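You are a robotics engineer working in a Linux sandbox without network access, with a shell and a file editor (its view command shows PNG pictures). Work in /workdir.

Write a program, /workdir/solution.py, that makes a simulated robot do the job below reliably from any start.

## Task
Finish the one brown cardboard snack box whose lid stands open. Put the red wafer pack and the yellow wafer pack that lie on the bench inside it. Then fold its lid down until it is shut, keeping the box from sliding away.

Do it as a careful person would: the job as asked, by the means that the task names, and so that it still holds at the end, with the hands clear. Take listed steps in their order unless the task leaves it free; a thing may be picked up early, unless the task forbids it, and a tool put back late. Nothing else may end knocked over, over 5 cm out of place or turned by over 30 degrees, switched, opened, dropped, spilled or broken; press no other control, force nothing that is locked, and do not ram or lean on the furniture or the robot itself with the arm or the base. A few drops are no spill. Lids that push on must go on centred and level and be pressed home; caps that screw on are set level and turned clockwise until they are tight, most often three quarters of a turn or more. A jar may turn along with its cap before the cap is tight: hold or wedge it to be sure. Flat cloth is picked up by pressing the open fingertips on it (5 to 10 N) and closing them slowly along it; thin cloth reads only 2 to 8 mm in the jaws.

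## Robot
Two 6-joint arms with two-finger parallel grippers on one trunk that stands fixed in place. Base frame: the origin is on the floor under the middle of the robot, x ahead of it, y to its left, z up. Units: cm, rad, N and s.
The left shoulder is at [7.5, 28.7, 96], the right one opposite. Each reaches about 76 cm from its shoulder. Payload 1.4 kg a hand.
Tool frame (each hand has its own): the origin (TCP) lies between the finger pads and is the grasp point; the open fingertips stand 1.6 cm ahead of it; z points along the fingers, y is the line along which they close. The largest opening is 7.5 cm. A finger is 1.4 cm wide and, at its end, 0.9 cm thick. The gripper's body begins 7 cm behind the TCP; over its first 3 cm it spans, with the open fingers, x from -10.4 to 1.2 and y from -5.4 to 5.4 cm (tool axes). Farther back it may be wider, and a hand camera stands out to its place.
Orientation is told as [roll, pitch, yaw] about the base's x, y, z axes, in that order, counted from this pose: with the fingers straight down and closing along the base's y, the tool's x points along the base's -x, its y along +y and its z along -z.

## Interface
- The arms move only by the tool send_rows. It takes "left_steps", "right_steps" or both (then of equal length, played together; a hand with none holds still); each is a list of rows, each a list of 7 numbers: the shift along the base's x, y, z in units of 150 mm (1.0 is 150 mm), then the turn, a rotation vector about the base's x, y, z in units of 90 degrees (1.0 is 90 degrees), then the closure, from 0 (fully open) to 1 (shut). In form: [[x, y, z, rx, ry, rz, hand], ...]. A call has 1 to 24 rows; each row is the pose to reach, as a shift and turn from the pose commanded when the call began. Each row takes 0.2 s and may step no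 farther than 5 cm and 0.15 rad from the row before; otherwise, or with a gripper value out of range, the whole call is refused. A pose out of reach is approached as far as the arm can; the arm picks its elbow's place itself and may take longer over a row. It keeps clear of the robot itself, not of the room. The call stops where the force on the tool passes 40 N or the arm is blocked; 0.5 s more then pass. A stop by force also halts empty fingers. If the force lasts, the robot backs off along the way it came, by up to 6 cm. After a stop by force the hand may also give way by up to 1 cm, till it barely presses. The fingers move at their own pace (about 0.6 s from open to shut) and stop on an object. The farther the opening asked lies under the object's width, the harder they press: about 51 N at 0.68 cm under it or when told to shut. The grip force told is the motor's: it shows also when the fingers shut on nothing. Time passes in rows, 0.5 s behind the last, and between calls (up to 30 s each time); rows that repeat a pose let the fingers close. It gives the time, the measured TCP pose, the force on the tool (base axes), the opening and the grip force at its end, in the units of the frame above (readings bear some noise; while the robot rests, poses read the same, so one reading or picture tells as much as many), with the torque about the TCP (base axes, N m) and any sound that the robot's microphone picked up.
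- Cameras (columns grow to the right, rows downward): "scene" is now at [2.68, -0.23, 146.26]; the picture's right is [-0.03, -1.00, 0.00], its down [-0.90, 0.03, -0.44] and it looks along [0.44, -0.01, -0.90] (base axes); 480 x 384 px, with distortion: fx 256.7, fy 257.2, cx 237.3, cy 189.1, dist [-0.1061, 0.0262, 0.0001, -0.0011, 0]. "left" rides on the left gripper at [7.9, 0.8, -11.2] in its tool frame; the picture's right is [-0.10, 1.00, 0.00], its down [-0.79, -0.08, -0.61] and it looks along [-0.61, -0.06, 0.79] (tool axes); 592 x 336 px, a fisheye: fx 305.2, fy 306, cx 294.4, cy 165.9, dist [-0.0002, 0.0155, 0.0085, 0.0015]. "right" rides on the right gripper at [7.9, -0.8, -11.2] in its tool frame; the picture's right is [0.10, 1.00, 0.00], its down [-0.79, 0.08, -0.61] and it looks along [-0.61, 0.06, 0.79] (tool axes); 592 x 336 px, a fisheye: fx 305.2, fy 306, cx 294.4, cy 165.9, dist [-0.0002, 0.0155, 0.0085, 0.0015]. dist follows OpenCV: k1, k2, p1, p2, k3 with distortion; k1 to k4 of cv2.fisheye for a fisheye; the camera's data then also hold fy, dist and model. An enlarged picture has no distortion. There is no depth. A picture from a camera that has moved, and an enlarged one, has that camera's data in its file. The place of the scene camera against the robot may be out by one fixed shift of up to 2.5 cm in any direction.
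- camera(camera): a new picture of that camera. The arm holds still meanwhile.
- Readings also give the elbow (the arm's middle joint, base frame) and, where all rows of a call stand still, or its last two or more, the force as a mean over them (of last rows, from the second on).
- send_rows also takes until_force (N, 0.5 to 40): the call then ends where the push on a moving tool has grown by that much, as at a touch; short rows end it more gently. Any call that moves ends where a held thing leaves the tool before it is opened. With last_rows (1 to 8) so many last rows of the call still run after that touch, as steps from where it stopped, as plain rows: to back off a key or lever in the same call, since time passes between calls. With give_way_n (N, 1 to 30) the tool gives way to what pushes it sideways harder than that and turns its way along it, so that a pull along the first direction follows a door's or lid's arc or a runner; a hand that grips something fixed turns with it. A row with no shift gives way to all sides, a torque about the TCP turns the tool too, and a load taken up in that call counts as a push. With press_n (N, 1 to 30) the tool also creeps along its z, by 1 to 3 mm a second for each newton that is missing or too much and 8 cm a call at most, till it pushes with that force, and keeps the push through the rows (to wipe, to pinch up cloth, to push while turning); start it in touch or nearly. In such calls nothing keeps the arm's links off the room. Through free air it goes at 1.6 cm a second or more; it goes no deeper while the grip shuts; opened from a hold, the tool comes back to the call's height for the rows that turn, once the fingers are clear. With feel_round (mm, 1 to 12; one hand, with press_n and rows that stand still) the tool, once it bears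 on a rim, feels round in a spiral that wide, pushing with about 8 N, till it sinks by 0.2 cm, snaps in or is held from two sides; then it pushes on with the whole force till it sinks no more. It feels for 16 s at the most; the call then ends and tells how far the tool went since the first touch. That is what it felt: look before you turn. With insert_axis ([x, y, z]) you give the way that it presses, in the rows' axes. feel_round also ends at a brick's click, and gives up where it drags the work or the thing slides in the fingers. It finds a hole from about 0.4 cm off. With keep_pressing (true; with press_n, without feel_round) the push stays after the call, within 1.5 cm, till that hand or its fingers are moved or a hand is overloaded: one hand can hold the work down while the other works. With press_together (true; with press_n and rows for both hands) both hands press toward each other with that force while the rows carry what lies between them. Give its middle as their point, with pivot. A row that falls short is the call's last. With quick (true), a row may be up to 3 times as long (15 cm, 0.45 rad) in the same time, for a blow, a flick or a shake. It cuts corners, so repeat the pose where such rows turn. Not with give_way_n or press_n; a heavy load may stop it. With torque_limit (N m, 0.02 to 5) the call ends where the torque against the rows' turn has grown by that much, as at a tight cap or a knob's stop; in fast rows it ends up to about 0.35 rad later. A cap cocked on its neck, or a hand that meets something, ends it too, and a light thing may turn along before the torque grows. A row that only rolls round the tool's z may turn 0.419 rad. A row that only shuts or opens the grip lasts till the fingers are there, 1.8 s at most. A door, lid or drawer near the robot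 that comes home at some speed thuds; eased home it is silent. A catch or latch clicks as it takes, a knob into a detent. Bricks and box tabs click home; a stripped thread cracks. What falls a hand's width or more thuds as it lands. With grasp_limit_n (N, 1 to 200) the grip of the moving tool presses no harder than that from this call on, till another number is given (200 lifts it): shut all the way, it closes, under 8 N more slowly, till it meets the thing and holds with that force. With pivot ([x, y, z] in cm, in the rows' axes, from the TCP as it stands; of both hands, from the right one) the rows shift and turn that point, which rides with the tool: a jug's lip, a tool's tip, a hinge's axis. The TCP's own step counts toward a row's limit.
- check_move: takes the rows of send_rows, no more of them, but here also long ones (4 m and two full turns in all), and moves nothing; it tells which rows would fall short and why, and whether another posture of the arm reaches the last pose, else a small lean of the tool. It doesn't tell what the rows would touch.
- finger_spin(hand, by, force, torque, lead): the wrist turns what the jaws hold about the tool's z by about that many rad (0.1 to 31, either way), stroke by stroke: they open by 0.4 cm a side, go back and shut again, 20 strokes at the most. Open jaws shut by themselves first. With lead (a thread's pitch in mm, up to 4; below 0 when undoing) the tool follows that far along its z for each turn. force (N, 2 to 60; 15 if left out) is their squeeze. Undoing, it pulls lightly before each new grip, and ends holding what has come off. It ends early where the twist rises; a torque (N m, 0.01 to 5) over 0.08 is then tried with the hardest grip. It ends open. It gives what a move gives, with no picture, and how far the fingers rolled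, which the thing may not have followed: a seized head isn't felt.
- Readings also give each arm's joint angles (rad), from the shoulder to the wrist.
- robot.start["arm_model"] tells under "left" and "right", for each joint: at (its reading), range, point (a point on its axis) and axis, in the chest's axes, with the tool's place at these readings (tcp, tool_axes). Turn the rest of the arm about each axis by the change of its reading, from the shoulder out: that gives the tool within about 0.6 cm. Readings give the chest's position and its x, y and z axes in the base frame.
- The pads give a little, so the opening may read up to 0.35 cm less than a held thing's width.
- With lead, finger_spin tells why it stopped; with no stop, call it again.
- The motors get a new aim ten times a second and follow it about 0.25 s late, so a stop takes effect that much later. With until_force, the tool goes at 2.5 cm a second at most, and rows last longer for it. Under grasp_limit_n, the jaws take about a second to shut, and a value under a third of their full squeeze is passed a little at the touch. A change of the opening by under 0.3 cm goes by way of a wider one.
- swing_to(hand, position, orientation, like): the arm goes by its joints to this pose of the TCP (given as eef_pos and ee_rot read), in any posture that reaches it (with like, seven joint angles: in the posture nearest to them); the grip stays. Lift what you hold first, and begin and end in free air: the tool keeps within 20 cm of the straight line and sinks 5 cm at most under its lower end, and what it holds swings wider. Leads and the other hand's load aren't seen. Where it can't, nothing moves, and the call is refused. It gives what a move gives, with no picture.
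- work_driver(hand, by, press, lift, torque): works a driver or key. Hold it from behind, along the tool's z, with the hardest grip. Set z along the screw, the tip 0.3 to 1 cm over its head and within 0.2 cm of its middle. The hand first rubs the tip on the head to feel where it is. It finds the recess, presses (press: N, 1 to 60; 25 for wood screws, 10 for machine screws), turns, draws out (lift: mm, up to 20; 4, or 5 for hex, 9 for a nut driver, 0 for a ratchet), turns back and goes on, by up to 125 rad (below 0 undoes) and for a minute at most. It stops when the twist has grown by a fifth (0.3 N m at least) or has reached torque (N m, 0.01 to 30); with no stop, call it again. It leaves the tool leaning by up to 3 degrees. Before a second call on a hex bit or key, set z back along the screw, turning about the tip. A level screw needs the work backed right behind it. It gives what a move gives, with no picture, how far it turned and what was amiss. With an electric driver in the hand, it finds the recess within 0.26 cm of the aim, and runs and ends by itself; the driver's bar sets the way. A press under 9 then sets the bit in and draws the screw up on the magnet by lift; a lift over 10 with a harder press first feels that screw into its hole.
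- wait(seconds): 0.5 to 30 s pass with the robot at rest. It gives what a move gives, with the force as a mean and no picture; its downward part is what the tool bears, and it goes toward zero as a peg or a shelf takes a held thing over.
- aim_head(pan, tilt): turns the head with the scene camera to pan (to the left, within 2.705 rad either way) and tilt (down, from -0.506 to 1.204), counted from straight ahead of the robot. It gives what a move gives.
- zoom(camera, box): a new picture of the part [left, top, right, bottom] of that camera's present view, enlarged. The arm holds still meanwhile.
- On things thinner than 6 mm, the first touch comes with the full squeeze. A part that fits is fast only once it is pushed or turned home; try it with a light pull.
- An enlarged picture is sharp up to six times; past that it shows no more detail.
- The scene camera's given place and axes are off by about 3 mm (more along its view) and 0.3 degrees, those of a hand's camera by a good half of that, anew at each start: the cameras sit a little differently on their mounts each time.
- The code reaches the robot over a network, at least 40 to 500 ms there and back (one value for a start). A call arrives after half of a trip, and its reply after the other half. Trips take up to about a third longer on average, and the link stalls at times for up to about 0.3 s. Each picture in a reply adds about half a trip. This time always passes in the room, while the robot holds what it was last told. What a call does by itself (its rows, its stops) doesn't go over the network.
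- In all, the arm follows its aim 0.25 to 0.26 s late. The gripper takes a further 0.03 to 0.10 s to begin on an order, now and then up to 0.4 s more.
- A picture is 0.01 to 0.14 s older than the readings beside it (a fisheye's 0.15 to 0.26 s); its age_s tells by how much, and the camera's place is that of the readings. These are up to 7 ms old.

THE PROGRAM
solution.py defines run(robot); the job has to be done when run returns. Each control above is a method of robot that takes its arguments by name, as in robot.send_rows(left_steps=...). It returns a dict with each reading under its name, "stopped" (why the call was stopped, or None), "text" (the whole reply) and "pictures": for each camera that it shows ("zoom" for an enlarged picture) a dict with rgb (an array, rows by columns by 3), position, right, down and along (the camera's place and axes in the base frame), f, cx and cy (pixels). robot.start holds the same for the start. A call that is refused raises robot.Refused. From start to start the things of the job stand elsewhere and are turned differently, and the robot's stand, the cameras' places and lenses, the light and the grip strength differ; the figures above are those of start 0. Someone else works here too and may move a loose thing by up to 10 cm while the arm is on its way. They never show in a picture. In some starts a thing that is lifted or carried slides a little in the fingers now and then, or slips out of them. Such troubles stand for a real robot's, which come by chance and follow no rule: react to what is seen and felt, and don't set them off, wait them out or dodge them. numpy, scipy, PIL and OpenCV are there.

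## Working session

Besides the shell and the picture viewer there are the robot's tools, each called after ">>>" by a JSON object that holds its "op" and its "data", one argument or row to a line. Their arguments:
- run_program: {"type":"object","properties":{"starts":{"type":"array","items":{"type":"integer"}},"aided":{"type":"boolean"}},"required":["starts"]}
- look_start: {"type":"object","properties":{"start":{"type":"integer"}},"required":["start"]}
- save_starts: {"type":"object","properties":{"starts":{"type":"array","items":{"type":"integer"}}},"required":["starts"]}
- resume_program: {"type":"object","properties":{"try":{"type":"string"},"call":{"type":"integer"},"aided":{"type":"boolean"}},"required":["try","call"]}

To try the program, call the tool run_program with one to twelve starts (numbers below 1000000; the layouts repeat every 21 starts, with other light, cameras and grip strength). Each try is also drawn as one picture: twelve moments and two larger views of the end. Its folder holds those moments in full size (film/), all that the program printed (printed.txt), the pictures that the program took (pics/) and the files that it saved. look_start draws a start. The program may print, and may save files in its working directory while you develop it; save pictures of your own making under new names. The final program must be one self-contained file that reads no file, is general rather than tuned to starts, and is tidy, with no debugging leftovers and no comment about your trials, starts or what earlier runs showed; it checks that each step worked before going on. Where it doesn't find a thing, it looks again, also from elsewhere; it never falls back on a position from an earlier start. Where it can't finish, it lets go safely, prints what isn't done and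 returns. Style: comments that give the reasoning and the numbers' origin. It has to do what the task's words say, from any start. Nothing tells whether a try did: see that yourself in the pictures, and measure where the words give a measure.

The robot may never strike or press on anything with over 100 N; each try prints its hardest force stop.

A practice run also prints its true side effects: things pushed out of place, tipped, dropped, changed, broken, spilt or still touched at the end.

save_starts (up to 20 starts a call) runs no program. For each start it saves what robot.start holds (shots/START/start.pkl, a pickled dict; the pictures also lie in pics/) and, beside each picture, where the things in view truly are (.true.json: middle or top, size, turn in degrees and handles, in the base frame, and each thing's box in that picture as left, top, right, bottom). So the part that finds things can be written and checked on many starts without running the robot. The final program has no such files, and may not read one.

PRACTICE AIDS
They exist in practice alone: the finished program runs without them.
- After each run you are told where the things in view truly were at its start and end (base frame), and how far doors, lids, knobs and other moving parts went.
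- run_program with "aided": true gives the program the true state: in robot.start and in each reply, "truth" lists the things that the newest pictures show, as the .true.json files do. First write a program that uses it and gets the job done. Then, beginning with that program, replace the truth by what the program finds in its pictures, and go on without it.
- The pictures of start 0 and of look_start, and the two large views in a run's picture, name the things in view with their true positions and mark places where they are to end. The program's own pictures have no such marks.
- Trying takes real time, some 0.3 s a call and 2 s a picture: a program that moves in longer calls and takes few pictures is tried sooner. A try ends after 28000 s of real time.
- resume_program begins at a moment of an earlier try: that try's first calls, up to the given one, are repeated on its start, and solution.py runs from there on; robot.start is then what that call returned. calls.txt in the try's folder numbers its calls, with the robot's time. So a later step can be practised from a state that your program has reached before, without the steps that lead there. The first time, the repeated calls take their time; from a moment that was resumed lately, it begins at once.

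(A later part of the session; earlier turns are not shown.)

>>> {"op": "run_program", "data": {
  "starts": [222,223,224,225,226,227,228,229,230]
}}

```text
start 222: the program ran to its end; ended at 404 s after 160 calls; force stops 0; side effects: none; picture: runs/043_start222/film.png
truly, at the start (base frame, cm): wafer pack middle [54.8, -40.3, 72.0], turned 143.0 degrees; snack box top [64.0, -1.4, 71.1], turned -175.0 degrees; wafer pack middle [48.1, 22.9, 72.0], turned -126.0 degrees; lid middle [64.8, -9.8, 83.8], turned to 117.4 degrees (shut 0.0, open 115.0)
truly, at the end (base frame, cm): wafer pack middle [64.0, 1.1, 72.1], turned -176.0 degrees; snack box top [64.1, -1.2, 71.1], turned -175.0 degrees; wafer pack middle [63.2, -3.0, 72.1], turned 3.0 degrees; lid middle [64.0, -0.2, 77.0], turned to 0.8 degrees (shut 0.0, open 115.0)
truly, parts that move: lid turns from 0 (shut) to 115 (open) degrees: 117.4 at the start, -0 to 117.6 on the way, 0.8 at the end; left front corner flap turns from 0 (shut) to 90 (open) degrees: 3.6 at the start, 3.6 to 3.6 on the way, 3.6 at the end; front wall turns from 0 (shut) to 90 (open) degrees: 0 at the start, 0 to 0 on the way, 0 at the end; left front corner flap turns from 0 (shut) to 90 (open) degrees: 3.6 at the start, 3.6 to 3.6 on the way, 3.6 at the end; left side wall turns from 0 (shut) to 90 (open) degrees: 2.2 at the start, 2.2 to 2.2 on the way, 2.2 at the end; left front corner flap turns from 0 (shut) to 90 (open) degrees: 178.2 at the start, 178.2 to 178.2 on the way, 178.2 at the end; left front corner flap turns from 0 (shut) to 90 (open) degrees: 1.1 at the start, 1.1 to 1.1 on the way, 1.1 at the end; left side wall front tab turns from 0 (shut) to 60 (open) degrees: -0 at the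 start, -0 to -0 on the way, -0 at the end
Looking again: the right arm was stopped (stopped in row 7 (right hand): the held thing left the tool; the commanded pose is now the measured one).
Looking again: the right arm was stopped (stopped in row 7 (right hand): the held thing left the tool; the commanded pose is now the measured one).
Both packs are in the box and its lid is shut.

start 223: the program ran to its end; ended at 257 s after 104 calls; force stops 0; side effects: none; picture: runs/043_start223/film.png
truly, at the start (base frame, cm): wafer pack middle [55.6, -33.8, 72.0], turned -44.0 degrees; snack box top [52.0, -6.1, 71.1], turned -123.0 degrees; wafer pack middle [41.0, 27.4, 72.0], turned 107.0 degrees; lid middle [59.1, -10.7, 83.8], turned to 117.4 degrees (shut 0.0, open 115.0); snack box middle [52.0, -6.1, 74.2], turned -123.0 degrees
truly, at the end (base frame, cm): wafer pack middle [52.8, -4.1, 72.1], turned -33.0 degrees; snack box top [52.0, -5.9, 71.1], turned -123.0 degrees; wafer pack middle [50.4, -8.1, 72.1], turned 147.0 degrees; lid middle [51.1, -5.3, 77.0], turned to 0.8 degrees (shut 0.0, open 115.0)
truly, parts that move: lid turns from 0 (shut) to 115 (open) degrees: 117.4 at the start, -0 to 117.7 on the way, 0.8 at the end; left front corner flap turns from 0 (shut) to 90 (open) degrees: 3.6 at the start, 3.6 to 3.6 on the way, 3.6 at the end; front wall turns from 0 (shut) to 90 (open) degrees: 0 at the start, 0 to 0 on the way, 0 at the end; front wall turns from 0 (shut) to 90 (open) degrees: 0 at the start, 0 to 0 on the way, 0 at the end; front wall turns from 0 (shut) to 90 (open) degrees: 0 at the start, 0 to 0 on the way, 0 at the end; left side wall front tab turns from 0 (shut) to 60 (open) degrees: -0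 at the start, -0 to -0 on the way, -0 at the end; right front corner flap turns from 0 (shut) to 90 (open) degrees: 0 at the start, 0 to 0 on the way, 0 at the end; right front corner flap tab turns from 0 (shut) to 60 (open) degrees: 0.1 at the start, 0.1 to 0.1 on the way, 0.1 at the end
Both packs are in the box and its lid is shut.

start 224: the program ran to its end; ended at 329 s after 167 calls; force stops 0; side effects: none; picture: runs/043_start224/film.png
truly, at the start (base frame, cm): wafer pack middle [45.8, -20.4, 72.0], turned 129.0 degrees; snack box top [52.6, -0.6, 71.1], turned -64.0 degrees; wafer pack middle [62.4, 16.0, 72.0], turned 84.0 degrees; lid middle [60.1, 3.1, 83.8], turned to 117.4 degrees (shut 0.0, open 115.0); snack box middle [52.6, -0.6, 74.2], turned -64.0 degrees
truly, at the end (base frame, cm): wafer pack middle [53.8, -2.6, 72.1], turned -154.0 degrees; snack box top [52.8, -0.6, 71.1], turned -64.0 degrees; wafer pack middle [51.8, 1.6, 72.1], turned -155.0 degrees; lid middle [51.8, -1.0, 77.0], turned to 0.8 degrees (shut 0.0, open 115.0)
truly, parts that move: lid turns from 0 (shut) to 115 (open) degrees: 117.4 at the start, -0 to 119.9 on the way, 0.8 at the end; left front corner flap turns from 0 (shut) to 90 (open) degrees: 3.6 at the start, 3.6 to 178.2 on the way, 178.2 at the end; left front corner flap tab turns from 0 (shut) to 60 (open) degrees: -0 at the start, -0 to -0 on the way, -0 at the end; left front corner flap turns from 0 (shut) to 90 (open) degrees: 3.6 at the start, 3.6 to 3.6 on the way, 3.6 at the end; left front corner flap turns from 0 (shut) to 90 (open) degrees: 1.1 at the start, 1.1 to 1.1 on the way, 1.1 at the end; left side wall front tab turns from 0 (shut) to 60 (open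) degrees: -0 at the start, -0 to -0 on the way, -0 at the end; front wall turns from 0 (shut) to 90 (open) degrees: 0 at the start, 0 to 0 on the way, 0 at the end; front wall turns from 0 (shut) to 90 (open) degrees: 0 at the start, 0 to 0 on the way, 0 at the end
Looking again: the left arm was stopped (stopped in row 8 (left hand): the held thing left the tool; the commanded pose is now the measured one).
Looking again: the left arm was stopped (stopped in row 7 (left hand): the held thing left the tool; the commanded pose is now the measured one).
Both packs are in the box and its lid is shut.

start 225: the program ran to its end; ended at 309 s after 138 calls; force stops 0; side effects: none; picture: runs/043_start225/film.png
truly, at the start (base frame, cm): wafer pack middle [57.9, -11.3, 72.0], turned 61.0 degrees; snack box top [47.3, 2.7, 71.1], turned -99.0 degrees; wafer pack middle [61.9, 29.1, 72.0], turned 124.0 degrees; lid middle [55.6, 1.4, 83.8], turned to 117.3 degrees (shut 0.0, open 115.0); snack box middle [47.3, 2.7, 74.2], turned -99.0 degrees
truly, at the end (base frame, cm): wafer pack middle [46.8, 0.2, 72.1], turned -8.0 degrees; snack box top [47.3, 2.8, 71.1], turned -99.0 degrees; wafer pack middle [47.6, 5.9, 72.1], turned 170.0 degrees; lid middle [46.3, 3.0, 77.0], turned to 0.8 degrees (shut 0.0, open 115.0)
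truly, parts that move: lid turns from 0 (shut) to 115 (open) degrees: 117.3 at the start, -0 to 119.4 on the way, 0.8 at the end; front wall turns from 0 (shut) to 90 (open) degrees: 0 at the start, 0 to 0 on the way, 0 at the end; left front corner flap turns from 0 (shut) to 90 (open) degrees: 3.6 at the start, 3.6 to 3.6 on the way, 3.6 at the end; right front corner flap turns from 0 (shut) to 90 (open) degrees: 0 at the start, 0 to 0 on the way, 0 at the end; left side wall turns from 0 (shut) to 90 (open) degrees: 2.5 at the start, 2.2 to 2.5 on the way, 2.2 at the end; right side wall turns from 0 (shut) to 90 (open) degrees: 0 at the start, 0 to 0 on the way, 0 at the end; left front corner flap tab turns from 0 (shut) to 60 (open) degrees: -0 at the start, -0 to -0 on the way, -0 at the end; left front corner flap turns from 0 (shut) to 90 (open) degrees: 3.6 at the start, 3.6 to 3.6 on the way, 3.6 at the end
Both packs are in the box and its lid is shut.

start 226: the program ran to its end; ended at 315 s after 123 calls; force stops 0; side effects: none; picture: runs/043_start226/film.png
truly, at the start (base frame, cm): wafer pack middle [52.2, -27.9, 72.0], turned -56.0 degrees; snack box top [50.8, 3.8, 71.1], turned 8.0 degrees; wafer pack middle [66.0, 11.7, 72.0], turned 141.0 degrees; lid middle [49.6, 12.1, 83.8], turned to 117.4 degrees (shut 0.0, open 115.0); snack box middle [50.8, 3.8, 74.2], turned 8.0 degrees
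truly, at the end (base frame, cm): wafer pack middle [53.0, 4.0, 72.1], turned 100.0 degrees; snack box top [51.0, 3.6, 71.1], turned 8.0 degrees; wafer pack middle [48.9, 4.1, 73.5], turned -169.0 degrees; lid middle [51.2, 2.5, 77.0], turned to 0.8 degrees (shut 0.0, open 115.0)
truly, parts that move: lid turns from 0 (shut) to 115 (open) degrees: 117.4 at the start, -0 to 118.5 on the way, 0.8 at the end; left front corner flap turns from 0 (shut) to 90 (open) degrees: 3.6 at the start, 3.6 to 178.2 on the way, 3.6 at the end; left side wall turns from 0 (shut) to 90 (open) degrees: 2.2 at the start, 2.2 to 2.5 on the way, 2.2 at the end; left front corner flap tab turns from 0 (shut) to 60 (open) degrees: -0 at the start, -0 to -0 on the way, 0 at the end; left side wall front tab turns from 0 (shut) to 60 (open) degrees: -0 at the start, -0 to -0 on the way, -0 at the end; left front corner flap turns from 0 (shut) to 90 (open) degrees: 3.6 at the start, 3.6 to 3.6 on the way, 3.6 at the end; left front corner flap turns from 0 (shut) to 90 (open) degrees: 1.1 at the start, 1.1 to 1.1 on the way, 1.1 at the end; left side wall rear tab turns from 0 (shut) to 60 (open) degrees: -0 at the start, -0 to -0 on the way, -0 at the end
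Both packs are in the box and its lid is shut.

start 227: the program ran to its end; ended at 321 s after 123 calls; force stops 0; side effects: none; picture: runs/043_start227/film.png
truly, at the start (base frame, cm): wafer pack middle [56.9, -3.1, 72.0], turned -5.0 degrees; snack box top [61.3, 9.7, 71.1], turned -180.0 degrees; wafer pack middle [60.4, 24.4, 72.0], turned 109.0 degrees; lid middle [61.3, 1.3, 83.8], turned to 117.4 degrees (shut 0.0, open 115.0); snack box middle [61.3, 9.7, 74.2], turned -180.0 degrees
truly, at the end (base frame, cm): wafer pack middle [61.2, 7.9, 72.1], turned -1.0 degrees; snack box top [61.4, 9.9, 71.1], turned -180.0 degrees; wafer pack middle [61.1, 12.1, 72.1], turned 179.0 degrees; lid middle [61.4, 11.0, 77.0], turned to 0.8 degrees (shut 0.0, open 115.0)
truly, parts that move: lid turns from 0 (shut) to 115 (open) degrees: 117.4 at the start, -0 to 117.9 on the way, 0.8 at the end; left front corner flap turns from 0 (shut) to 90 (open) degrees: 3.6 at the start, 3.6 to 178.2 on the way, 178.2 at the end; left side wall turns from 0 (shut) to 90 (open) degrees: 2.2 at the start, 2.2 to 2.2 on the way, 2.2 at the end; left side wall front tab turns from 0 (shut) to 60 (open) degrees: -0 at the start, -0 to -0 on the way, -0 at the end; left side wall rear tab turns from 0 (shut) to 60 (open) degrees: -0 at the start, -0 to -0 on the way, -0 at the end; left front corner flap turns from 0 (shut) to 90 (open) degrees: 1.1 at the start, 1.1 to 1.1 on the way, 1.1 at the end; left front corner flap turns from 0 (shut) to 90 (open) degrees: 3.6 at the start, 3.6 to 3.6 on the way, 3.6 at the end; left front corner flap tab turns from 0 (shut) to 60 (open) degrees: -0 at the start, -0 to -0 on the way, -0 at the end
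Both packs are in the box and its lid is shut.

start 228: the program ran to its end; ended at 273 s after 112 calls; force stops 0; side effects: none; picture: runs/043_start228/film.png
truly, at the start (base frame, cm): wafer pack middle [56.1, -26.9, 72.0], turned 86.0 degrees; snack box top [58.6, 9.3, 71.1], turned -90.0 degrees; wafer pack middle [51.8, 26.1, 72.0], turned 91.0 degrees; lid middle [67.0, 9.3, 83.8], turned to 117.4 degrees (shut 0.0, open 115.0); snack box middle [58.6, 9.3, 74.2], turned -90.0 degrees
truly, at the end (base frame, cm): wafer pack middle [58.2, 10.8, 72.1], turned 1.0 degrees; snack box top [58.5, 9.0, 71.1], turned -89.0 degrees; wafer pack middle [58.5, 6.1, 72.1], turned -179.0 degrees; lid middle [57.5, 8.9, 77.0], turned to 0.8 degrees (shut 0.0, open 115.0)
truly, parts that move: lid turns from 0 (shut) to 115 (open) degrees: 117.4 at the start, -0 to 118.3 on the way, 0.8 at the end; left side wall turns from 0 (shut) to 90 (open) degrees: 2.2 at the start, 2.2 to 2.5 on the way, 2.2 at the end; left front corner flap turns from 0 (shut) to 90 (open) degrees: 3.6 at the start, 3.6 to 178.2 on the way, 178.2 at the end; left back corner flap turns from 0 (shut) to 90 (open) degrees: 0.1 at the start, 0.1 to 0.1 on the way, 0.1 at the end; left front corner flap turns from 0 (shut) to 90 (open) degrees: 1.1 at the start, 1.1 to 1.1 on the way, 1.1 at the end; left front corner flap turns from 0 (shut) to 90 (open) degrees: 3.6 at the start, 3.6 to 3.6 on the way, 3.6 at the end; left side wall front tab turns from 0 (shut) to 60 (open) degrees: -0 at the start, -0 to -0 on the way, -0 at the end; left front corner flap tab turns from 0 (shut) to 60 (open) degrees: 0 at the start, 0 to 0 on the way, 0 at the end
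Both packs are in the box and its lid is shut.

start 229: the program ran to its end; ended at 268 s after 132 calls; force stops 0; side effects: none; picture: runs/043_start229/film.png
truly, at the start (base frame, cm): wafer pack middle [66.8, -23.6, 72.0], turned 170.0 degrees; snack box top [52.2, -6.6, 71.1], turned -118.0 degrees; wafer pack middle [62.4, 22.6, 72.0], turned 157.0 degrees; lid middle [59.6, -10.6, 83.8], turned to 117.4 degrees (shut 0.0, open 115.0); snack box middle [52.2, -6.6, 74.2], turned -118.0 degrees
truly, at the end (base frame, cm): wafer pack middle [50.8, -9.0, 72.1], turned 151.0 degrees; lid middle [51.0, -6.5, 77.0], turned to 0.8 degrees (shut 0.0, open 115.0)
truly, parts that move: lid turns from 0 (shut) to 115 (open) degrees: 117.4 at the start, -0 to 118.7 on the way, 0.8 at the end; left front corner flap turns from 0 (shut) to 90 (open) degrees: 3.6 at the start, 3.6 to 178.2 on the way, 3.6 at the end; right front corner flap tab turns from 0 (shut) to 60 (open) degrees: 0.1 at the start, 0.1 to 0.1 on the way, 0.1 at the end; front wall turns from 0 (shut) to 90 (open) degrees: 0 at the start, 0 to 0 on the way, 0 at the end; front wall turns from 0 (shut) to 90 (open) degrees: 0 at the start, 0 to 0 on the way, 0 at the end; right front corner flap turns from 0 (shut) to 90 (open) degrees: 0 at the start, 0 to 0 on the way, 0 at the end; right front corner flap turns from 0 (shut) to 90 (open) degrees: 0 at the start, 0 to 0 on the way, 0 at the end; right side wall turns from 0 (shut) to 90 (open) degrees: 0 at the start, 0 to 0 on the way, 0 at the end
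Looking again: the right arm was stopped (stopped in row 7 (right hand): the held thing left the tool; the commanded pose is now the measured one).
Both packs are in the box and its lid is shut.

start 230: the program ran to its end; ended at 236 s after 108 calls; force stops 0; side effects: none; picture: runs/043_start230/film.png
truly, at the start (base frame, cm): wafer pack middle [42.6, -33.8, 72.0], turned -125.0 degrees; snack box top [51.1, -8.4, 71.1], turned -128.0 degrees; wafer pack middle [60.4, 15.5, 72.0], turned -165.0 degrees; lid middle [57.7, -13.6, 83.8], turned to 117.4 degrees (shut 0.0, open 115.0); snack box middle [51.1, -8.4, 74.2], turned -128.0 degrees
truly, at the end (base frame, cm): wafer pack middle [49.6, -10.0, 72.1], turned 143.0 degrees; snack box top [51.1, -8.2, 71.1], turned -128.0 degrees; wafer pack middle [52.6, -5.4, 72.1], turned 142.0 degrees; lid middle [50.2, -7.5, 77.0], turned to 0.8 degrees (shut 0.0, open 115.0)
truly, parts that move: lid turns from 0 (shut) to 115 (open) degrees: 117.4 at the start, -0 to 118.6 on the way, 0.8 at the end; left front corner flap turns from 0 (shut) to 90 (open) degrees: 3.6 at the start, 3.6 to 178.2 on the way, 178.2 at the end; front wall turns from 0 (shut) to 90 (open) degrees: 0 at the start, 0 to 0 on the way, 0 at the end; left front corner flap tab turns from 0 (shut) to 60 (open) degrees: -0 at the start, -0 to -0 on the way, -0 at the end; left front corner flap turns from 0 (shut) to 90 (open) degrees: 3.6 at the start, 3.6 to 3.6 on the way, 3.6 at the end; left front corner flap turns from 0 (shut) to 90 (open) degrees: 1.1 at the start, 1.1 to 1.1 on the way, 1.1 at the end; front wall turns from 0 (shut) to 90 (open) degrees: 0 at the start, 0 to 0 on the way, 0 at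 the end; front wall turns from 0 (shut) to 90 (open) degrees: 0 at the start, 0 to 0 on the way, 0 at the end
Both packs are in the box and its lid is shut.
```

```bash
cd /workdir; md5sum solution.py dev/sol.py dev/sol_v31.py; wc -l solution.py; ls runs | tail -15; ls runs/043_start229
```

```text
93a645479e4864e8b6f97eb47b9e2af8  solution.py
93a645479e4864e8b6f97eb47b9e2af8  dev/sol.py
93a645479e4864e8b6f97eb47b9e2af8  dev/sol_v31.py
2048 solution.py
042_start216
042_start217
042_start218
042_start219
042_start220
042_start221
043_start222
043_start223
043_start224
043_start225
043_start226
043_start227
043_start228
043_start229
043_start230
calls.txt
film
film.png
pics
printed.txt
solution.py
```

View /workdir/runs/043_start229/film.png

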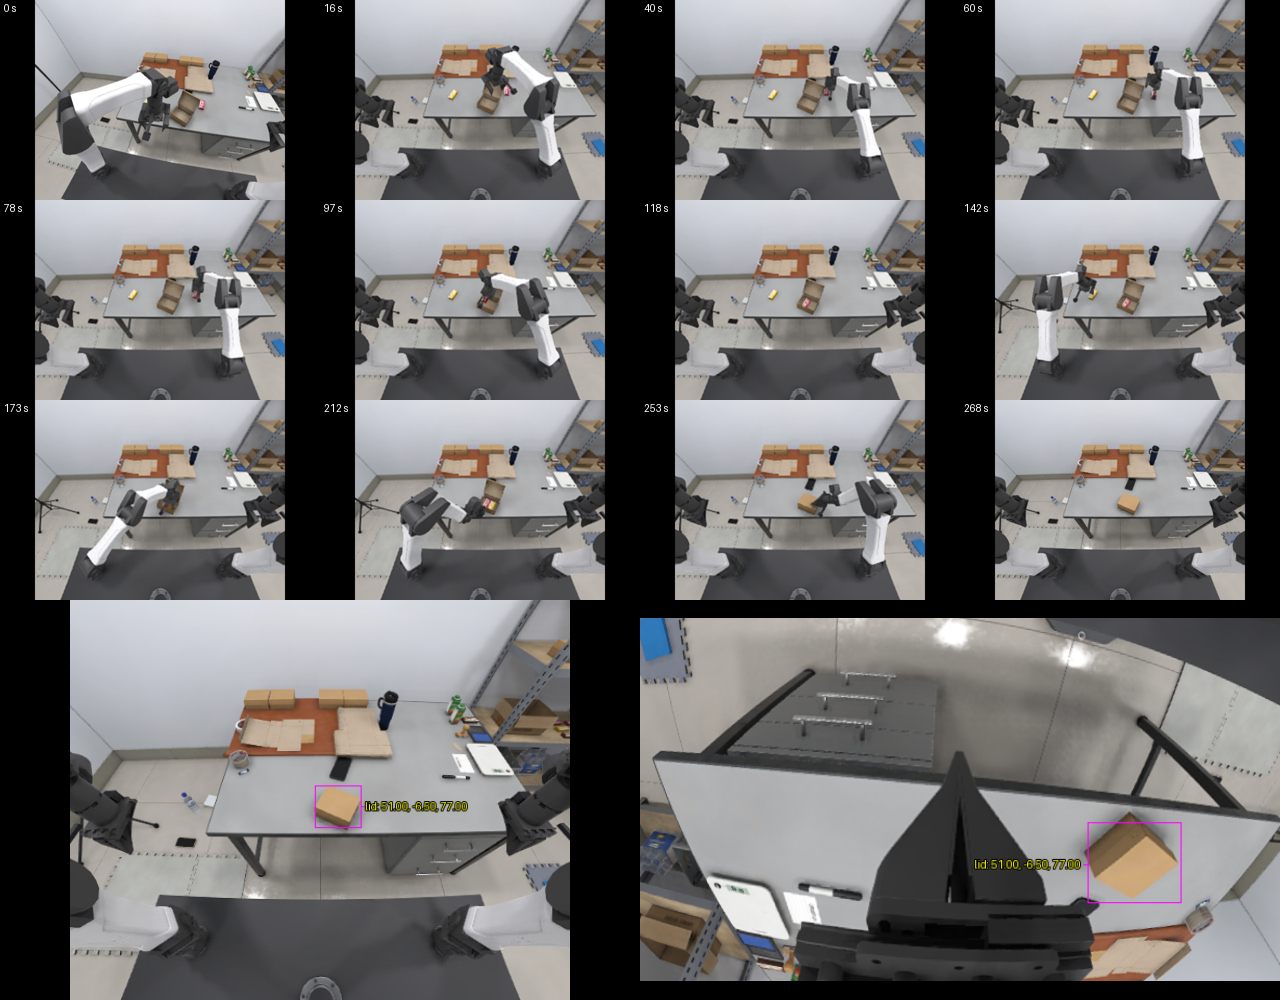

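>>> {"op": "run_program", "data": {
  "starts": [231,232,233,234,235,236,237,238,239,240,241,242]
}}

```text
start 231: the program ran to its end; ended at 263 s after 112 calls; force stops 0; side effects: none; picture: runs/044_start231/film.png
truly, at the start (base frame, cm): wafer pack middle [56.5, -34.4, 72.0], turned 17.0 degrees; snack box top [47.5, -5.5, 71.1], turned 147.0 degrees; wafer pack middle [45.5, 26.8, 72.0], turned -109.0 degrees; lid middle [42.9, -12.5, 83.8], turned to 117.4 degrees (shut 0.0, open 115.0); snack box middle [47.5, -5.5, 74.2], turned 147.0 degrees
truly, at the end (base frame, cm): wafer pack middle [46.1, -7.1, 72.1], turned -30.0 degrees; snack box top [47.4, -5.3, 71.1], turned 149.0 degrees; wafer pack middle [48.6, -3.3, 72.1], turned 149.0 degrees; lid middle [47.9, -4.4, 77.0], turned to 0.8 degrees (shut 0.0, open 115.0)
truly, parts that move: lid turns from 0 (shut) to 115 (open) degrees: 117.4 at the start, -0 to 119.7 on the way, 0.8 at the end; left front corner flap turns from 0 (shut) to 90 (open) degrees: 3.6 at the start, 3.6 to 3.6 on the way, 3.6 at the end; front wall turns from 0 (shut) to 90 (open) degrees: 0 at the start, 0 to 0 on the way, 0 at the end; left front corner flap turns from 0 (shut) to 90 (open) degrees: 3.6 at the start, 3.6 to 3.6 on the way, 3.6 at the end; left front corner flap turns from 0 (shut) to 90 (open) degrees: 1.1 at the start, 1.1 to 1.1 on the way, 1.1 at the end; right front corner flap turns from 0 (shut) to 90 (open) degrees: 0 at the start, 0 to 0 on the way, 0 at the end; right side wall turns from 0 (shut) to 90 (open) degrees: 0 at the start, 0 to 0 on the way, 0 at the end; left side wall turns from 0 (shut) to 90 (open) degrees: 2.5 at the start, 2.2 to 2.5 on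 the way, 2.2 at the end
Both packs are in the box and its lid is shut.

start 232: the program ran to its end; ended at 308 s after 138 calls; force stops 0; side effects: none; picture: runs/044_start232/film.png
truly, at the start (base frame, cm): wafer pack middle [48.3, -8.0, 72.0], turned 55.0 degrees; snack box top [56.4, 6.5, 71.1], turned -168.0 degrees; wafer pack middle [57.7, 20.9, 72.0], turned -57.0 degrees; lid middle [58.1, -1.7, 83.8], turned to 117.4 degrees (shut 0.0, open 115.0); snack box middle [56.4, 6.5, 74.2], turned -168.0 degrees
truly, at the end (base frame, cm): wafer pack middle [52.3, 6.5, 72.1], turned -79.0 degrees; snack box top [56.1, 6.7, 71.1], turned -168.0 degrees; wafer pack middle [58.1, 7.4, 72.1], turned -78.0 degrees; lid middle [55.9, 7.7, 77.0], turned to 0.8 degrees (shut 0.0, open 115.0)
truly, parts that move: lid turns from 0 (shut) to 115 (open) degrees: 117.4 at the start, -0 to 118.7 on the way, 0.8 at the end; left front corner flap turns from 0 (shut) to 90 (open) degrees: 3.6 at the start, 3.6 to 3.6 on the way, 3.6 at the end; left side wall front tab turns from 0 (shut) to 60 (open) degrees: -0 at the start, -0 to -0 on the way, -0 at the end; left front corner flap tab turns from 0 (shut) to 60 (open) degrees: -0 at the start, -0 to -0 on the way, -0 at the end; left front corner flap turns from 0 (shut) to 90 (open) degrees: 3.6 at the start, 3.6 to 3.6 on the way, 3.6 at the end; left front corner flap turns from 0 (shut) to 90 (open) degrees: 1.1 at the start, 1.1 to 1.1 on the way, 1.1 at the end; left side wall rear tab turns from 0 (shut) to 60 (open) degrees: -0 at the start, -0 to -0 on the way, -0 at the end; front wall turns from 0 (shut) to 90 (open) degrees: 0 at the start, 0 to 0 on the way, 0 at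 the end
Looking again: the left arm was stopped (stopped in row 7 (left hand): the held thing left the tool; the commanded pose is now the measured one).
Both packs are in the box and its lid is shut.

start 233: the program ran to its end; ended at 274 s after 109 calls; force stops 0; side effects: none; picture: runs/044_start233/film.png
truly, at the start (base frame, cm): wafer pack middle [43.5, -27.8, 72.0], turned -46.0 degrees; snack box top [43.9, -7.9, 71.1], turned -118.0 degrees; wafer pack middle [56.1, 13.7, 72.0], turned 107.0 degrees; lid middle [51.3, -11.8, 83.8], turned to 117.3 degrees (shut 0.0, open 115.0); snack box middle [43.9, -7.9, 74.2], turned -118.0 degrees
truly, at the end (base frame, cm): wafer pack middle [42.8, -9.9, 72.1], turned -27.0 degrees; snack box top [44.0, -7.8, 71.1], turned -117.0 degrees; wafer pack middle [45.1, -5.3, 72.1], turned 153.0 degrees; lid middle [43.0, -7.3, 77.0], turned to 0.8 degrees (shut 0.0, open 115.0)
truly, parts that move: lid turns from 0 (shut) to 115 (open) degrees: 117.3 at the start, -0 to 123.7 on the way, 0.8 at the end; left front corner flap tab turns from 0 (shut) to 60 (open) degrees: -0 at the start, -0 to -0 on the way, -0 at the end; front wall turns from 0 (shut) to 90 (open) degrees: 0 at the start, 0 to 0 on the way, 0 at the end; right front corner flap turns from 0 (shut) to 90 (open) degrees: 0 at the start, 0 to 0 on the way, 0 at the end; left front corner flap turns from 0 (shut) to 90 (open) degrees: 3.6 at the start, 3.6 to 3.6 on the way, 3.6 at the end; left front corner flap turns from 0 (shut) to 90 (open) degrees: 1.1 at the start, 1.1 to 1.1 on the way, 1.1 at the end; front wall turns from 0 (shut) to 90 (open) degrees: 0 at the start, 0 to 0 on the way, 0 at the end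; front wall turns from 0 (shut) to 90 (open) degrees: 0 at the start, 0 to 0 on the way, 0 at the end
Both packs are in the box and its lid is shut.

start 234: the program ran to its end; ended at 301 s after 145 calls; force stops 0; side effects: none; picture: runs/044_start234/film.png
truly, at the start (base frame, cm): wafer pack middle [62.7, -29.8, 72.0], turned 32.0 degrees; snack box top [58.1, -3.6, 71.1], turned -1.0 degrees; wafer pack middle [49.5, 17.0, 72.0], turned -93.0 degrees; lid middle [58.3, 4.8, 83.8], turned to 117.4 degrees (shut 0.0, open 115.0); snack box middle [58.1, -3.6, 74.2], turned -1.0 degrees
truly, at the end (base frame, cm): wafer pack middle [60.3, -3.7, 72.1], turned 89.0 degrees; wafer pack middle [56.0, -4.7, 73.4], turned -1.0 degrees; lid middle [58.0, -4.8, 77.0], turned to 0.8 degrees (shut 0.0, open 115.0)
truly, parts that move: lid turns from 0 (shut) to 115 (open) degrees: 117.4 at the start, -0 to 118.9 on the way, 0.8 at the end; left front corner flap turns from 0 (shut) to 90 (open) degrees: 3.6 at the start, 3.6 to 3.6 on the way, 3.6 at the end; front wall turns from 0 (shut) to 90 (open) degrees: 0 at the start, 0 to 0 on the way, 0 at the end; left front corner flap turns from 0 (shut) to 90 (open) degrees: 3.6 at the start, 3.6 to 3.6 on the way, 3.6 at the end; left front corner flap turns from 0 (shut) to 90 (open) degrees: 1.1 at the start, 1.1 to 1.1 on the way, 1.1 at the end; left side wall front tab turns from 0 (shut) to 60 (open) degrees: -0 at the start, -0 to -0 on the way, -0 at the end; right front corner flap turns from 0 (shut) to 90 (open) degrees: 0 at the start, 0 to 0 on the way, 0 at the end; right side wall turns from 0 (shut) to 90 (open) degrees: 0 at the start, 0 to 0 on the way, 0 at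 the end
Looking again: the right arm was stopped (stopped in row 10 (right hand): the held thing left the tool; the commanded pose is now the measured one).
Both packs are in the box and its lid is shut.

start 235: the program ran to its end; ended at 389 s after 174 calls; force stops 0; side effects: none; picture: runs/044_start235/film.png
truly, at the start (base frame, cm): wafer pack middle [50.0, -22.2, 72.0], turned -156.0 degrees; snack box top [50.9, -7.0, 71.1], turned -111.0 degrees; wafer pack middle [61.0, 8.4, 72.0], turned 50.0 degrees; lid middle [58.8, -10.0, 83.8], turned to 117.4 degrees (shut 0.0, open 115.0); snack box middle [50.9, -7.0, 74.2], turned -111.0 degrees
truly, at the end (base frame, cm): wafer pack middle [50.1, -9.4, 72.1], turned 163.0 degrees; wafer pack middle [51.4, -3.9, 72.1], turned -20.0 degrees; lid middle [49.8, -6.6, 77.0], turned to 0.8 degrees (shut 0.0, open 115.0)
truly, parts that move: lid turns from 0 (shut) to 115 (open) degrees: 117.4 at the start, -0 to 118.3 on the way, 0.8 at the end; left front corner flap turns from 0 (shut) to 90 (open) degrees: 3.6 at the start, 3.6 to 178.2 on the way, 3.6 at the end; left front corner flap tab turns from 0 (shut) to 60 (open) degrees: -0 at the start, -0 to -0 on the way, -0 at the end; left front corner flap turns from 0 (shut) to 90 (open) degrees: 3.6 at the start, 3.6 to 3.6 on the way, 3.6 at the end; left front corner flap turns from 0 (shut) to 90 (open) degrees: 1.1 at the start, 1.1 to 1.1 on the way, 1.1 at the end; front wall turns from 0 (shut) to 90 (open) degrees: 0 at the start, 0 to 0 on the way, 0 at the end; front wall turns from 0 (shut) to 90 (open) degrees: 0 at the start, 0 to 0 on the way, 0 at the end; right front corner flap tab turns from 0 (shut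) to 60 (open) degrees: 0.1 at the start, 0.1 to 0.1 on the way, 0.1 at the end
Looking again: the right arm was stopped (stopped in row 7 (right hand): the held thing left the tool; the commanded pose is now the measured one).
Both packs are in the box and its lid is shut.

start 236: the program ran to its end; ended at 258 s after 109 calls; force stops 0; side effects: none; picture: runs/044_start236/film.png
truly, at the start (base frame, cm): wafer pack middle [64.3, -27.4, 72.0], turned 76.0 degrees; snack box top [50.0, 3.8, 71.1], turned -156.0 degrees; wafer pack middle [65.4, 20.1, 72.0], turned 165.0 degrees; lid middle [53.4, -3.9, 83.8], turned to 117.3 degrees (shut 0.0, open 115.0); snack box middle [50.0, 3.8, 74.2], turned -156.0 degrees
truly, at the end (base frame, cm): wafer pack middle [49.0, 5.6, 72.1], turned 24.0 degrees; snack box top [50.1, 3.6, 71.1], turned -156.0 degrees; wafer pack middle [50.9, 1.4, 72.1], turned -157.0 degrees; lid middle [49.6, 4.6, 77.0], turned to 0.8 degrees (shut 0.0, open 115.0)
truly, parts that move: lid turns from 0 (shut) to 115 (open) degrees: 117.3 at the start, -0 to 118.9 on the way, 0.8 at the end; right front corner flap turns from 0 (shut) to 90 (open) degrees: 0 at the start, 0 to 0 on the way, 0 at the end; front wall turns from 0 (shut) to 90 (open) degrees: 0 at the start, 0 to 0 on the way, 0 at the end; left front corner flap turns from 0 (shut) to 90 (open) degrees: 3.6 at the start, 3.6 to 178.2 on the way, 3.6 at the end; right side wall turns from 0 (shut) to 90 (open) degrees: 0 at the start, 0 to 0 on the way, 0 at the end; left side wall turns from 0 (shut) to 90 (open) degrees: 2.5 at the start, 2.2 to 2.5 on the way, 2.2 at the end; right front corner flap turns from 0 (shut) to 90 (open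) degrees: 0 at the start, 0 to 0 on the way, 0 at the end; right front corner flap turns from 0 (shut) to 90 (open) degrees: 0 at the start, 0 to 0 on the way, 0 at the end
Both packs are in the box and its lid is shut.

start 237: the program ran to its end; ended at 265 s after 120 calls; force stops 0; side effects: none; picture: runs/044_start237/film.png
truly, at the start (base frame, cm): wafer pack middle [57.5, -30.7, 72.0], turned -26.0 degrees; snack box top [53.1, -7.1, 71.1], turned 27.0 degrees; wafer pack middle [59.5, 21.7, 72.0], turned -66.0 degrees; lid middle [49.3, 0.4, 83.8], turned to 117.4 degrees (shut 0.0, open 115.0); snack box middle [53.1, -7.1, 74.2], turned 27.0 degrees
truly, at the end (base frame, cm): wafer pack middle [55.1, -6.5, 72.1], turned 117.0 degrees; wafer pack middle [54.4, -8.4, 74.1], turned 27.0 degrees; lid middle [53.7, -8.2, 77.0], turned to 0.8 degrees (shut 0.0, open 115.0)
truly, parts that move: lid turns from 0 (shut) to 115 (open) degrees: 117.4 at the start, -0 to 117.7 on the way, 0.8 at the end; left front corner flap turns from 0 (shut) to 90 (open) degrees: 3.6 at the start, 3.6 to 178.2 on the way, 3.6 at the end; front wall turns from 0 (shut) to 90 (open) degrees: 0 at the start, 0 to 0 on the way, 0 at the end; right front corner flap turns from 0 (shut) to 90 (open) degrees: 0 at the start, 0 to 0 on the way, 0 at the end; left side wall turns from 0 (shut) to 90 (open) degrees: 2.5 at the start, 2.2 to 2.5 on the way, 2.5 at the end; left front corner flap turns from 0 (shut) to 90 (open) degrees: 3.6 at the start, 3.6 to 3.6 on the way, 3.6 at the end; left front corner flap turns from 0 (shut) to 90 (open) degrees: 1.1 at the start, 1.1 to 1.1 on the way, 1.1 at the end; front wall turns from 0 (shut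) to 90 (open) degrees: 0 at the start, 0 to 0 on the way, 0 at the end
Both packs are in the box and its lid is shut.

start 238: the program ran to its end; ended at 258 s after 107 calls; force stops 0; side effects: none; picture: runs/044_start238/film.png
truly, at the start (base frame, cm): wafer pack middle [48.5, -31.5, 72.0], turned -21.0 degrees; snack box top [43.3, -7.7, 71.1], turned -171.0 degrees; wafer pack middle [48.1, 18.1, 72.0], turned -19.0 degrees; lid middle [44.7, -16.0, 83.8], turned to 117.3 degrees (shut 0.0, open 115.0); snack box middle [43.3, -7.7, 74.2], turned -171.0 degrees
truly, at the end (base frame, cm): wafer pack middle [46.2, -6.9, 72.1], turned -83.0 degrees; snack box top [43.4, -7.2, 71.1], turned -170.0 degrees; wafer pack middle [40.3, -7.9, 72.1], turned -80.0 degrees; lid middle [43.2, -6.1, 77.0], turned to 0.8 degrees (shut 0.0, open 115.0)
truly, parts that move: lid turns from 0 (shut) to 115 (open) degrees: 117.3 at the start, -0 to 122.9 on the way, 0.8 at the end; front wall turns from 0 (shut) to 90 (open) degrees: 0 at the start, 0 to 0 on the way, 0 at the end; right front corner flap turns from 0 (shut) to 90 (open) degrees: 0 at the start, 0 to 0 on the way, 0 at the end; left front corner flap turns from 0 (shut) to 90 (open) degrees: 3.6 at the start, 3.6 to 3.6 on the way, 3.6 at the end; right side wall turns from 0 (shut) to 90 (open) degrees: 0 at the start, 0 to 0 on the way, 0 at the end; left side wall turns from 0 (shut) to 90 (open) degrees: 2.5 at the start, 2.2 to 2.5 on the way, 2.2 at the end; right front corner flap tab turns from 0 (shut) to 60 (open) degrees: 0.1 at the start, 0.1 to 0.1 on the way, 0.1 at the end; front wall turns from 0 (shut) to 90 (open) degrees: 0 at the start, 0 to 0 on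 the way, 0 at the end
Both packs are in the box and its lid is shut.

start 239: the program ran to its end; ended at 299 s after 129 calls; force stops 0; side effects: none; picture: runs/044_start239/film.png
truly, at the start (base frame, cm): wafer pack middle [57.4, -29.8, 72.0], turned 57.0 degrees; snack box top [51.1, -1.1, 71.1], turned -15.0 degrees; wafer pack middle [52.1, 26.2, 72.0], turned -69.0 degrees; lid middle [53.3, 7.0, 83.8], turned to 117.4 degrees (shut 0.0, open 115.0); snack box middle [51.1, -1.1, 74.2], turned -15.0 degrees
truly, at the end (base frame, cm): wafer pack middle [49.1, -1.6, 72.1], turned 76.0 degrees; snack box top [51.6, -1.8, 71.1], turned -13.0 degrees; wafer pack middle [54.7, -2.6, 72.1], turned 76.0 degrees; lid middle [51.4, -2.8, 77.0], turned to 0.8 degrees (shut 0.0, open 115.0)
truly, parts that move: lid turns from 0 (shut) to 115 (open) degrees: 117.4 at the start, -0 to 119.5 on the way, 0.8 at the end; left front corner flap turns from 0 (shut) to 90 (open) degrees: 3.6 at the start, 3.6 to 178.2 on the way, 3.6 at the end; left front corner flap tab turns from 0 (shut) to 60 (open) degrees: -0 at the start, -0 to -0 on the way, -0 at the end; left front corner flap turns from 0 (shut) to 90 (open) degrees: 3.6 at the start, 3.6 to 3.6 on the way, 3.6 at the end; left front corner flap turns from 0 (shut) to 90 (open) degrees: 1.1 at the start, 1.1 to 1.1 on the way, 1.1 at the end; right front corner flap turns from 0 (shut) to 90 (open) degrees: 0 at the start, 0 to 0 on the way, 0 at the end; front wall turns from 0 (shut) to 90 (open) degrees: 0 at the start, 0 to 0 on the way, 0 at the end; front wall turns from 0 (shut) to 90 (open) degrees: 0 at the start, 0 to 0 on the way, 0 at the end
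Looking again: the left hand is held up on its way.
Both packs are in the box and its lid is shut.

start 240: the program ran to its end; ended at 277 s after 114 calls; force stops 0; side effects: none; picture: runs/044_start240/film.png
truly, at the start (base frame, cm): wafer pack middle [67.2, -39.1, 72.0], turned -50.0 degrees; snack box top [61.3, 7.6, 71.1], turned -143.0 degrees; wafer pack middle [63.9, 25.6, 72.0], turned 61.0 degrees; lid middle [66.4, 0.9, 83.8], turned to 117.4 degrees (shut 0.0, open 115.0); snack box middle [61.3, 7.6, 74.2], turned -143.0 degrees
truly, at the end (base frame, cm): wafer pack middle [62.5, 8.6, 72.1], turned -51.0 degrees; snack box top [61.1, 7.4, 71.1], turned -142.0 degrees; wafer pack middle [58.9, 5.7, 72.1], turned -51.0 degrees; lid middle [60.5, 8.2, 77.0], turned to 0.8 degrees (shut 0.0, open 115.0)
truly, parts that move: lid turns from 0 (shut) to 115 (open) degrees: 117.4 at the start, -0 to 121.3 on the way, 0.8 at the end; front wall turns from 0 (shut) to 90 (open) degrees: 0 at the start, 0 to 0 on the way, 0 at the end; front wall turns from 0 (shut) to 90 (open) degrees: 0 at the start, 0 to 0 on the way, 0 at the end; left front corner flap tab turns from 0 (shut) to 60 (open) degrees: -0 at the start, -0 to -0 on the way, -0 at the end; right front corner flap turns from 0 (shut) to 90 (open) degrees: 0 at the start, 0 to 0 on the way, 0 at the end; left front corner flap turns from 0 (shut) to 90 (open) degrees: 3.6 at the start, 3.6 to 3.6 on the way, 3.6 at the end; left front corner flap turns from 0 (shut) to 90 (open) degrees: 1.1 at the start, 1.1 to 1.1 on the way, 1.1 at the end; left side wall front tab turns from 0 (shut) to 60 (open) degrees: -0 at the start, -0 to -0 on the way, -0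 at the end
Both packs are in the box and its lid is shut.

start 241: the program ran to its end; ended at 301 s after 114 calls; force stops 0; side effects: none; picture: runs/044_start241/film.png
truly, at the start (base frame, cm): wafer pack middle [54.6, -7.5, 72.0], turned 22.0 degrees; snack box top [55.5, 7.6, 71.1], turned 158.0 degrees; wafer pack middle [63.7, 28.1, 72.0], turned -3.0 degrees; lid middle [52.4, -0.2, 83.8], turned to 117.4 degrees (shut 0.0, open 115.0); snack box middle [55.5, 7.6, 74.2], turned 158.0 degrees
truly, at the end (base frame, cm): wafer pack middle [54.8, 5.4, 72.1], turned -23.0 degrees; snack box top [55.4, 7.5, 71.1], turned 159.0 degrees; wafer pack middle [55.7, 9.7, 72.1], turned -23.0 degrees; lid middle [55.8, 8.5, 77.0], turned to 0.8 degrees (shut 0.0, open 115.0)
truly, parts that move: lid turns from 0 (shut) to 115 (open) degrees: 117.4 at the start, 0.2 to 119.1 on the way, 0.8 at the end; left side wall turns from 0 (shut) to 90 (open) degrees: 2.2 at the start, 2.2 to 2.5 on the way, 2.2 at the end; left front corner flap turns from 0 (shut) to 90 (open) degrees: 3.6 at the start, 3.6 to 3.6 on the way, 3.6 at the end; left back corner flap turns from 0 (shut) to 90 (open) degrees: 0.1 at the start, 0.1 to 0.1 on the way, 0.1 at the end; left front corner flap turns from 0 (shut) to 90 (open) degrees: 178.2 at the start, 178.2 to 178.2 on the way, 178.2 at the end; left side wall front tab turns from 0 (shut) to 60 (open) degrees: -0 at the start, -0 to -0 on the way, -0 at the end; left side wall rear tab turns from 0 (shut) to 60 (open) degrees: -0 at the start, -0 to -0 on the way, -0 at the end; left front corner flap tab turns from 0 (shut) to 60 (open) degrees: -0 at the start, -0 to -0 on the way, -0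 at the end
Both packs are in the box and its lid is shut.

start 242: the program ran to its end; ended at 282 s after 117 calls; force stops 0; side effects: none; picture: runs/044_start242/film.png
truly, at the start (base frame, cm): wafer pack middle [43.3, -15.9, 72.0], turned -61.0 degrees; snack box top [59.9, 0.6, 71.1], turned -8.0 degrees; wafer pack middle [45.7, 15.7, 72.0], turned 140.0 degrees; lid middle [61.1, 8.9, 83.8], turned to 117.4 degrees (shut 0.0, open 115.0); snack box middle [59.9, 0.6, 74.2], turned -8.0 degrees
truly, at the end (base frame, cm): wafer pack middle [61.7, -0.2, 72.1], turned 82.0 degrees; snack box top [59.9, 0.7, 71.1], turned -8.0 degrees; wafer pack middle [57.8, 0.5, 73.5], turned 172.0 degrees; lid middle [59.8, -0.3, 77.0], turned to 0.8 degrees (shut 0.0, open 115.0)
truly, parts that move: lid turns from 0 (shut) to 115 (open) degrees: 117.4 at the start, -0 to 118.9 on the way, 0.8 at the end; left front corner flap turns from 0 (shut) to 90 (open) degrees: 3.6 at the start, 3.6 to 3.6 on the way, 3.6 at the end; left side wall turns from 0 (shut) to 90 (open) degrees: 2.2 at the start, 2.2 to 2.2 on the way, 2.2 at the end; front wall turns from 0 (shut) to 90 (open) degrees: 0 at the start, 0 to 0 on the way, 0 at the end; left front corner flap turns from 0 (shut) to 90 (open) degrees: 178.2 at the start, 178.2 to 178.2 on the way, 178.2 at the end; left side wall turns from 0 (shut) to 90 (open) degrees: 2.5 at the start, 2.5 to 2.5 on the way, 2.5 at the end; left back corner flap turns from 0 (shut) to 90 (open) degrees: 0.1 at the start, 0.1 to 0.1 on the way, 0.1 at the end; front wall turns from 0 (shut) to 90 (open) degrees: -0 at the start, -0 to -0 on the way, -0 at the end
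Both packs are in the box and its lid is shut.
```

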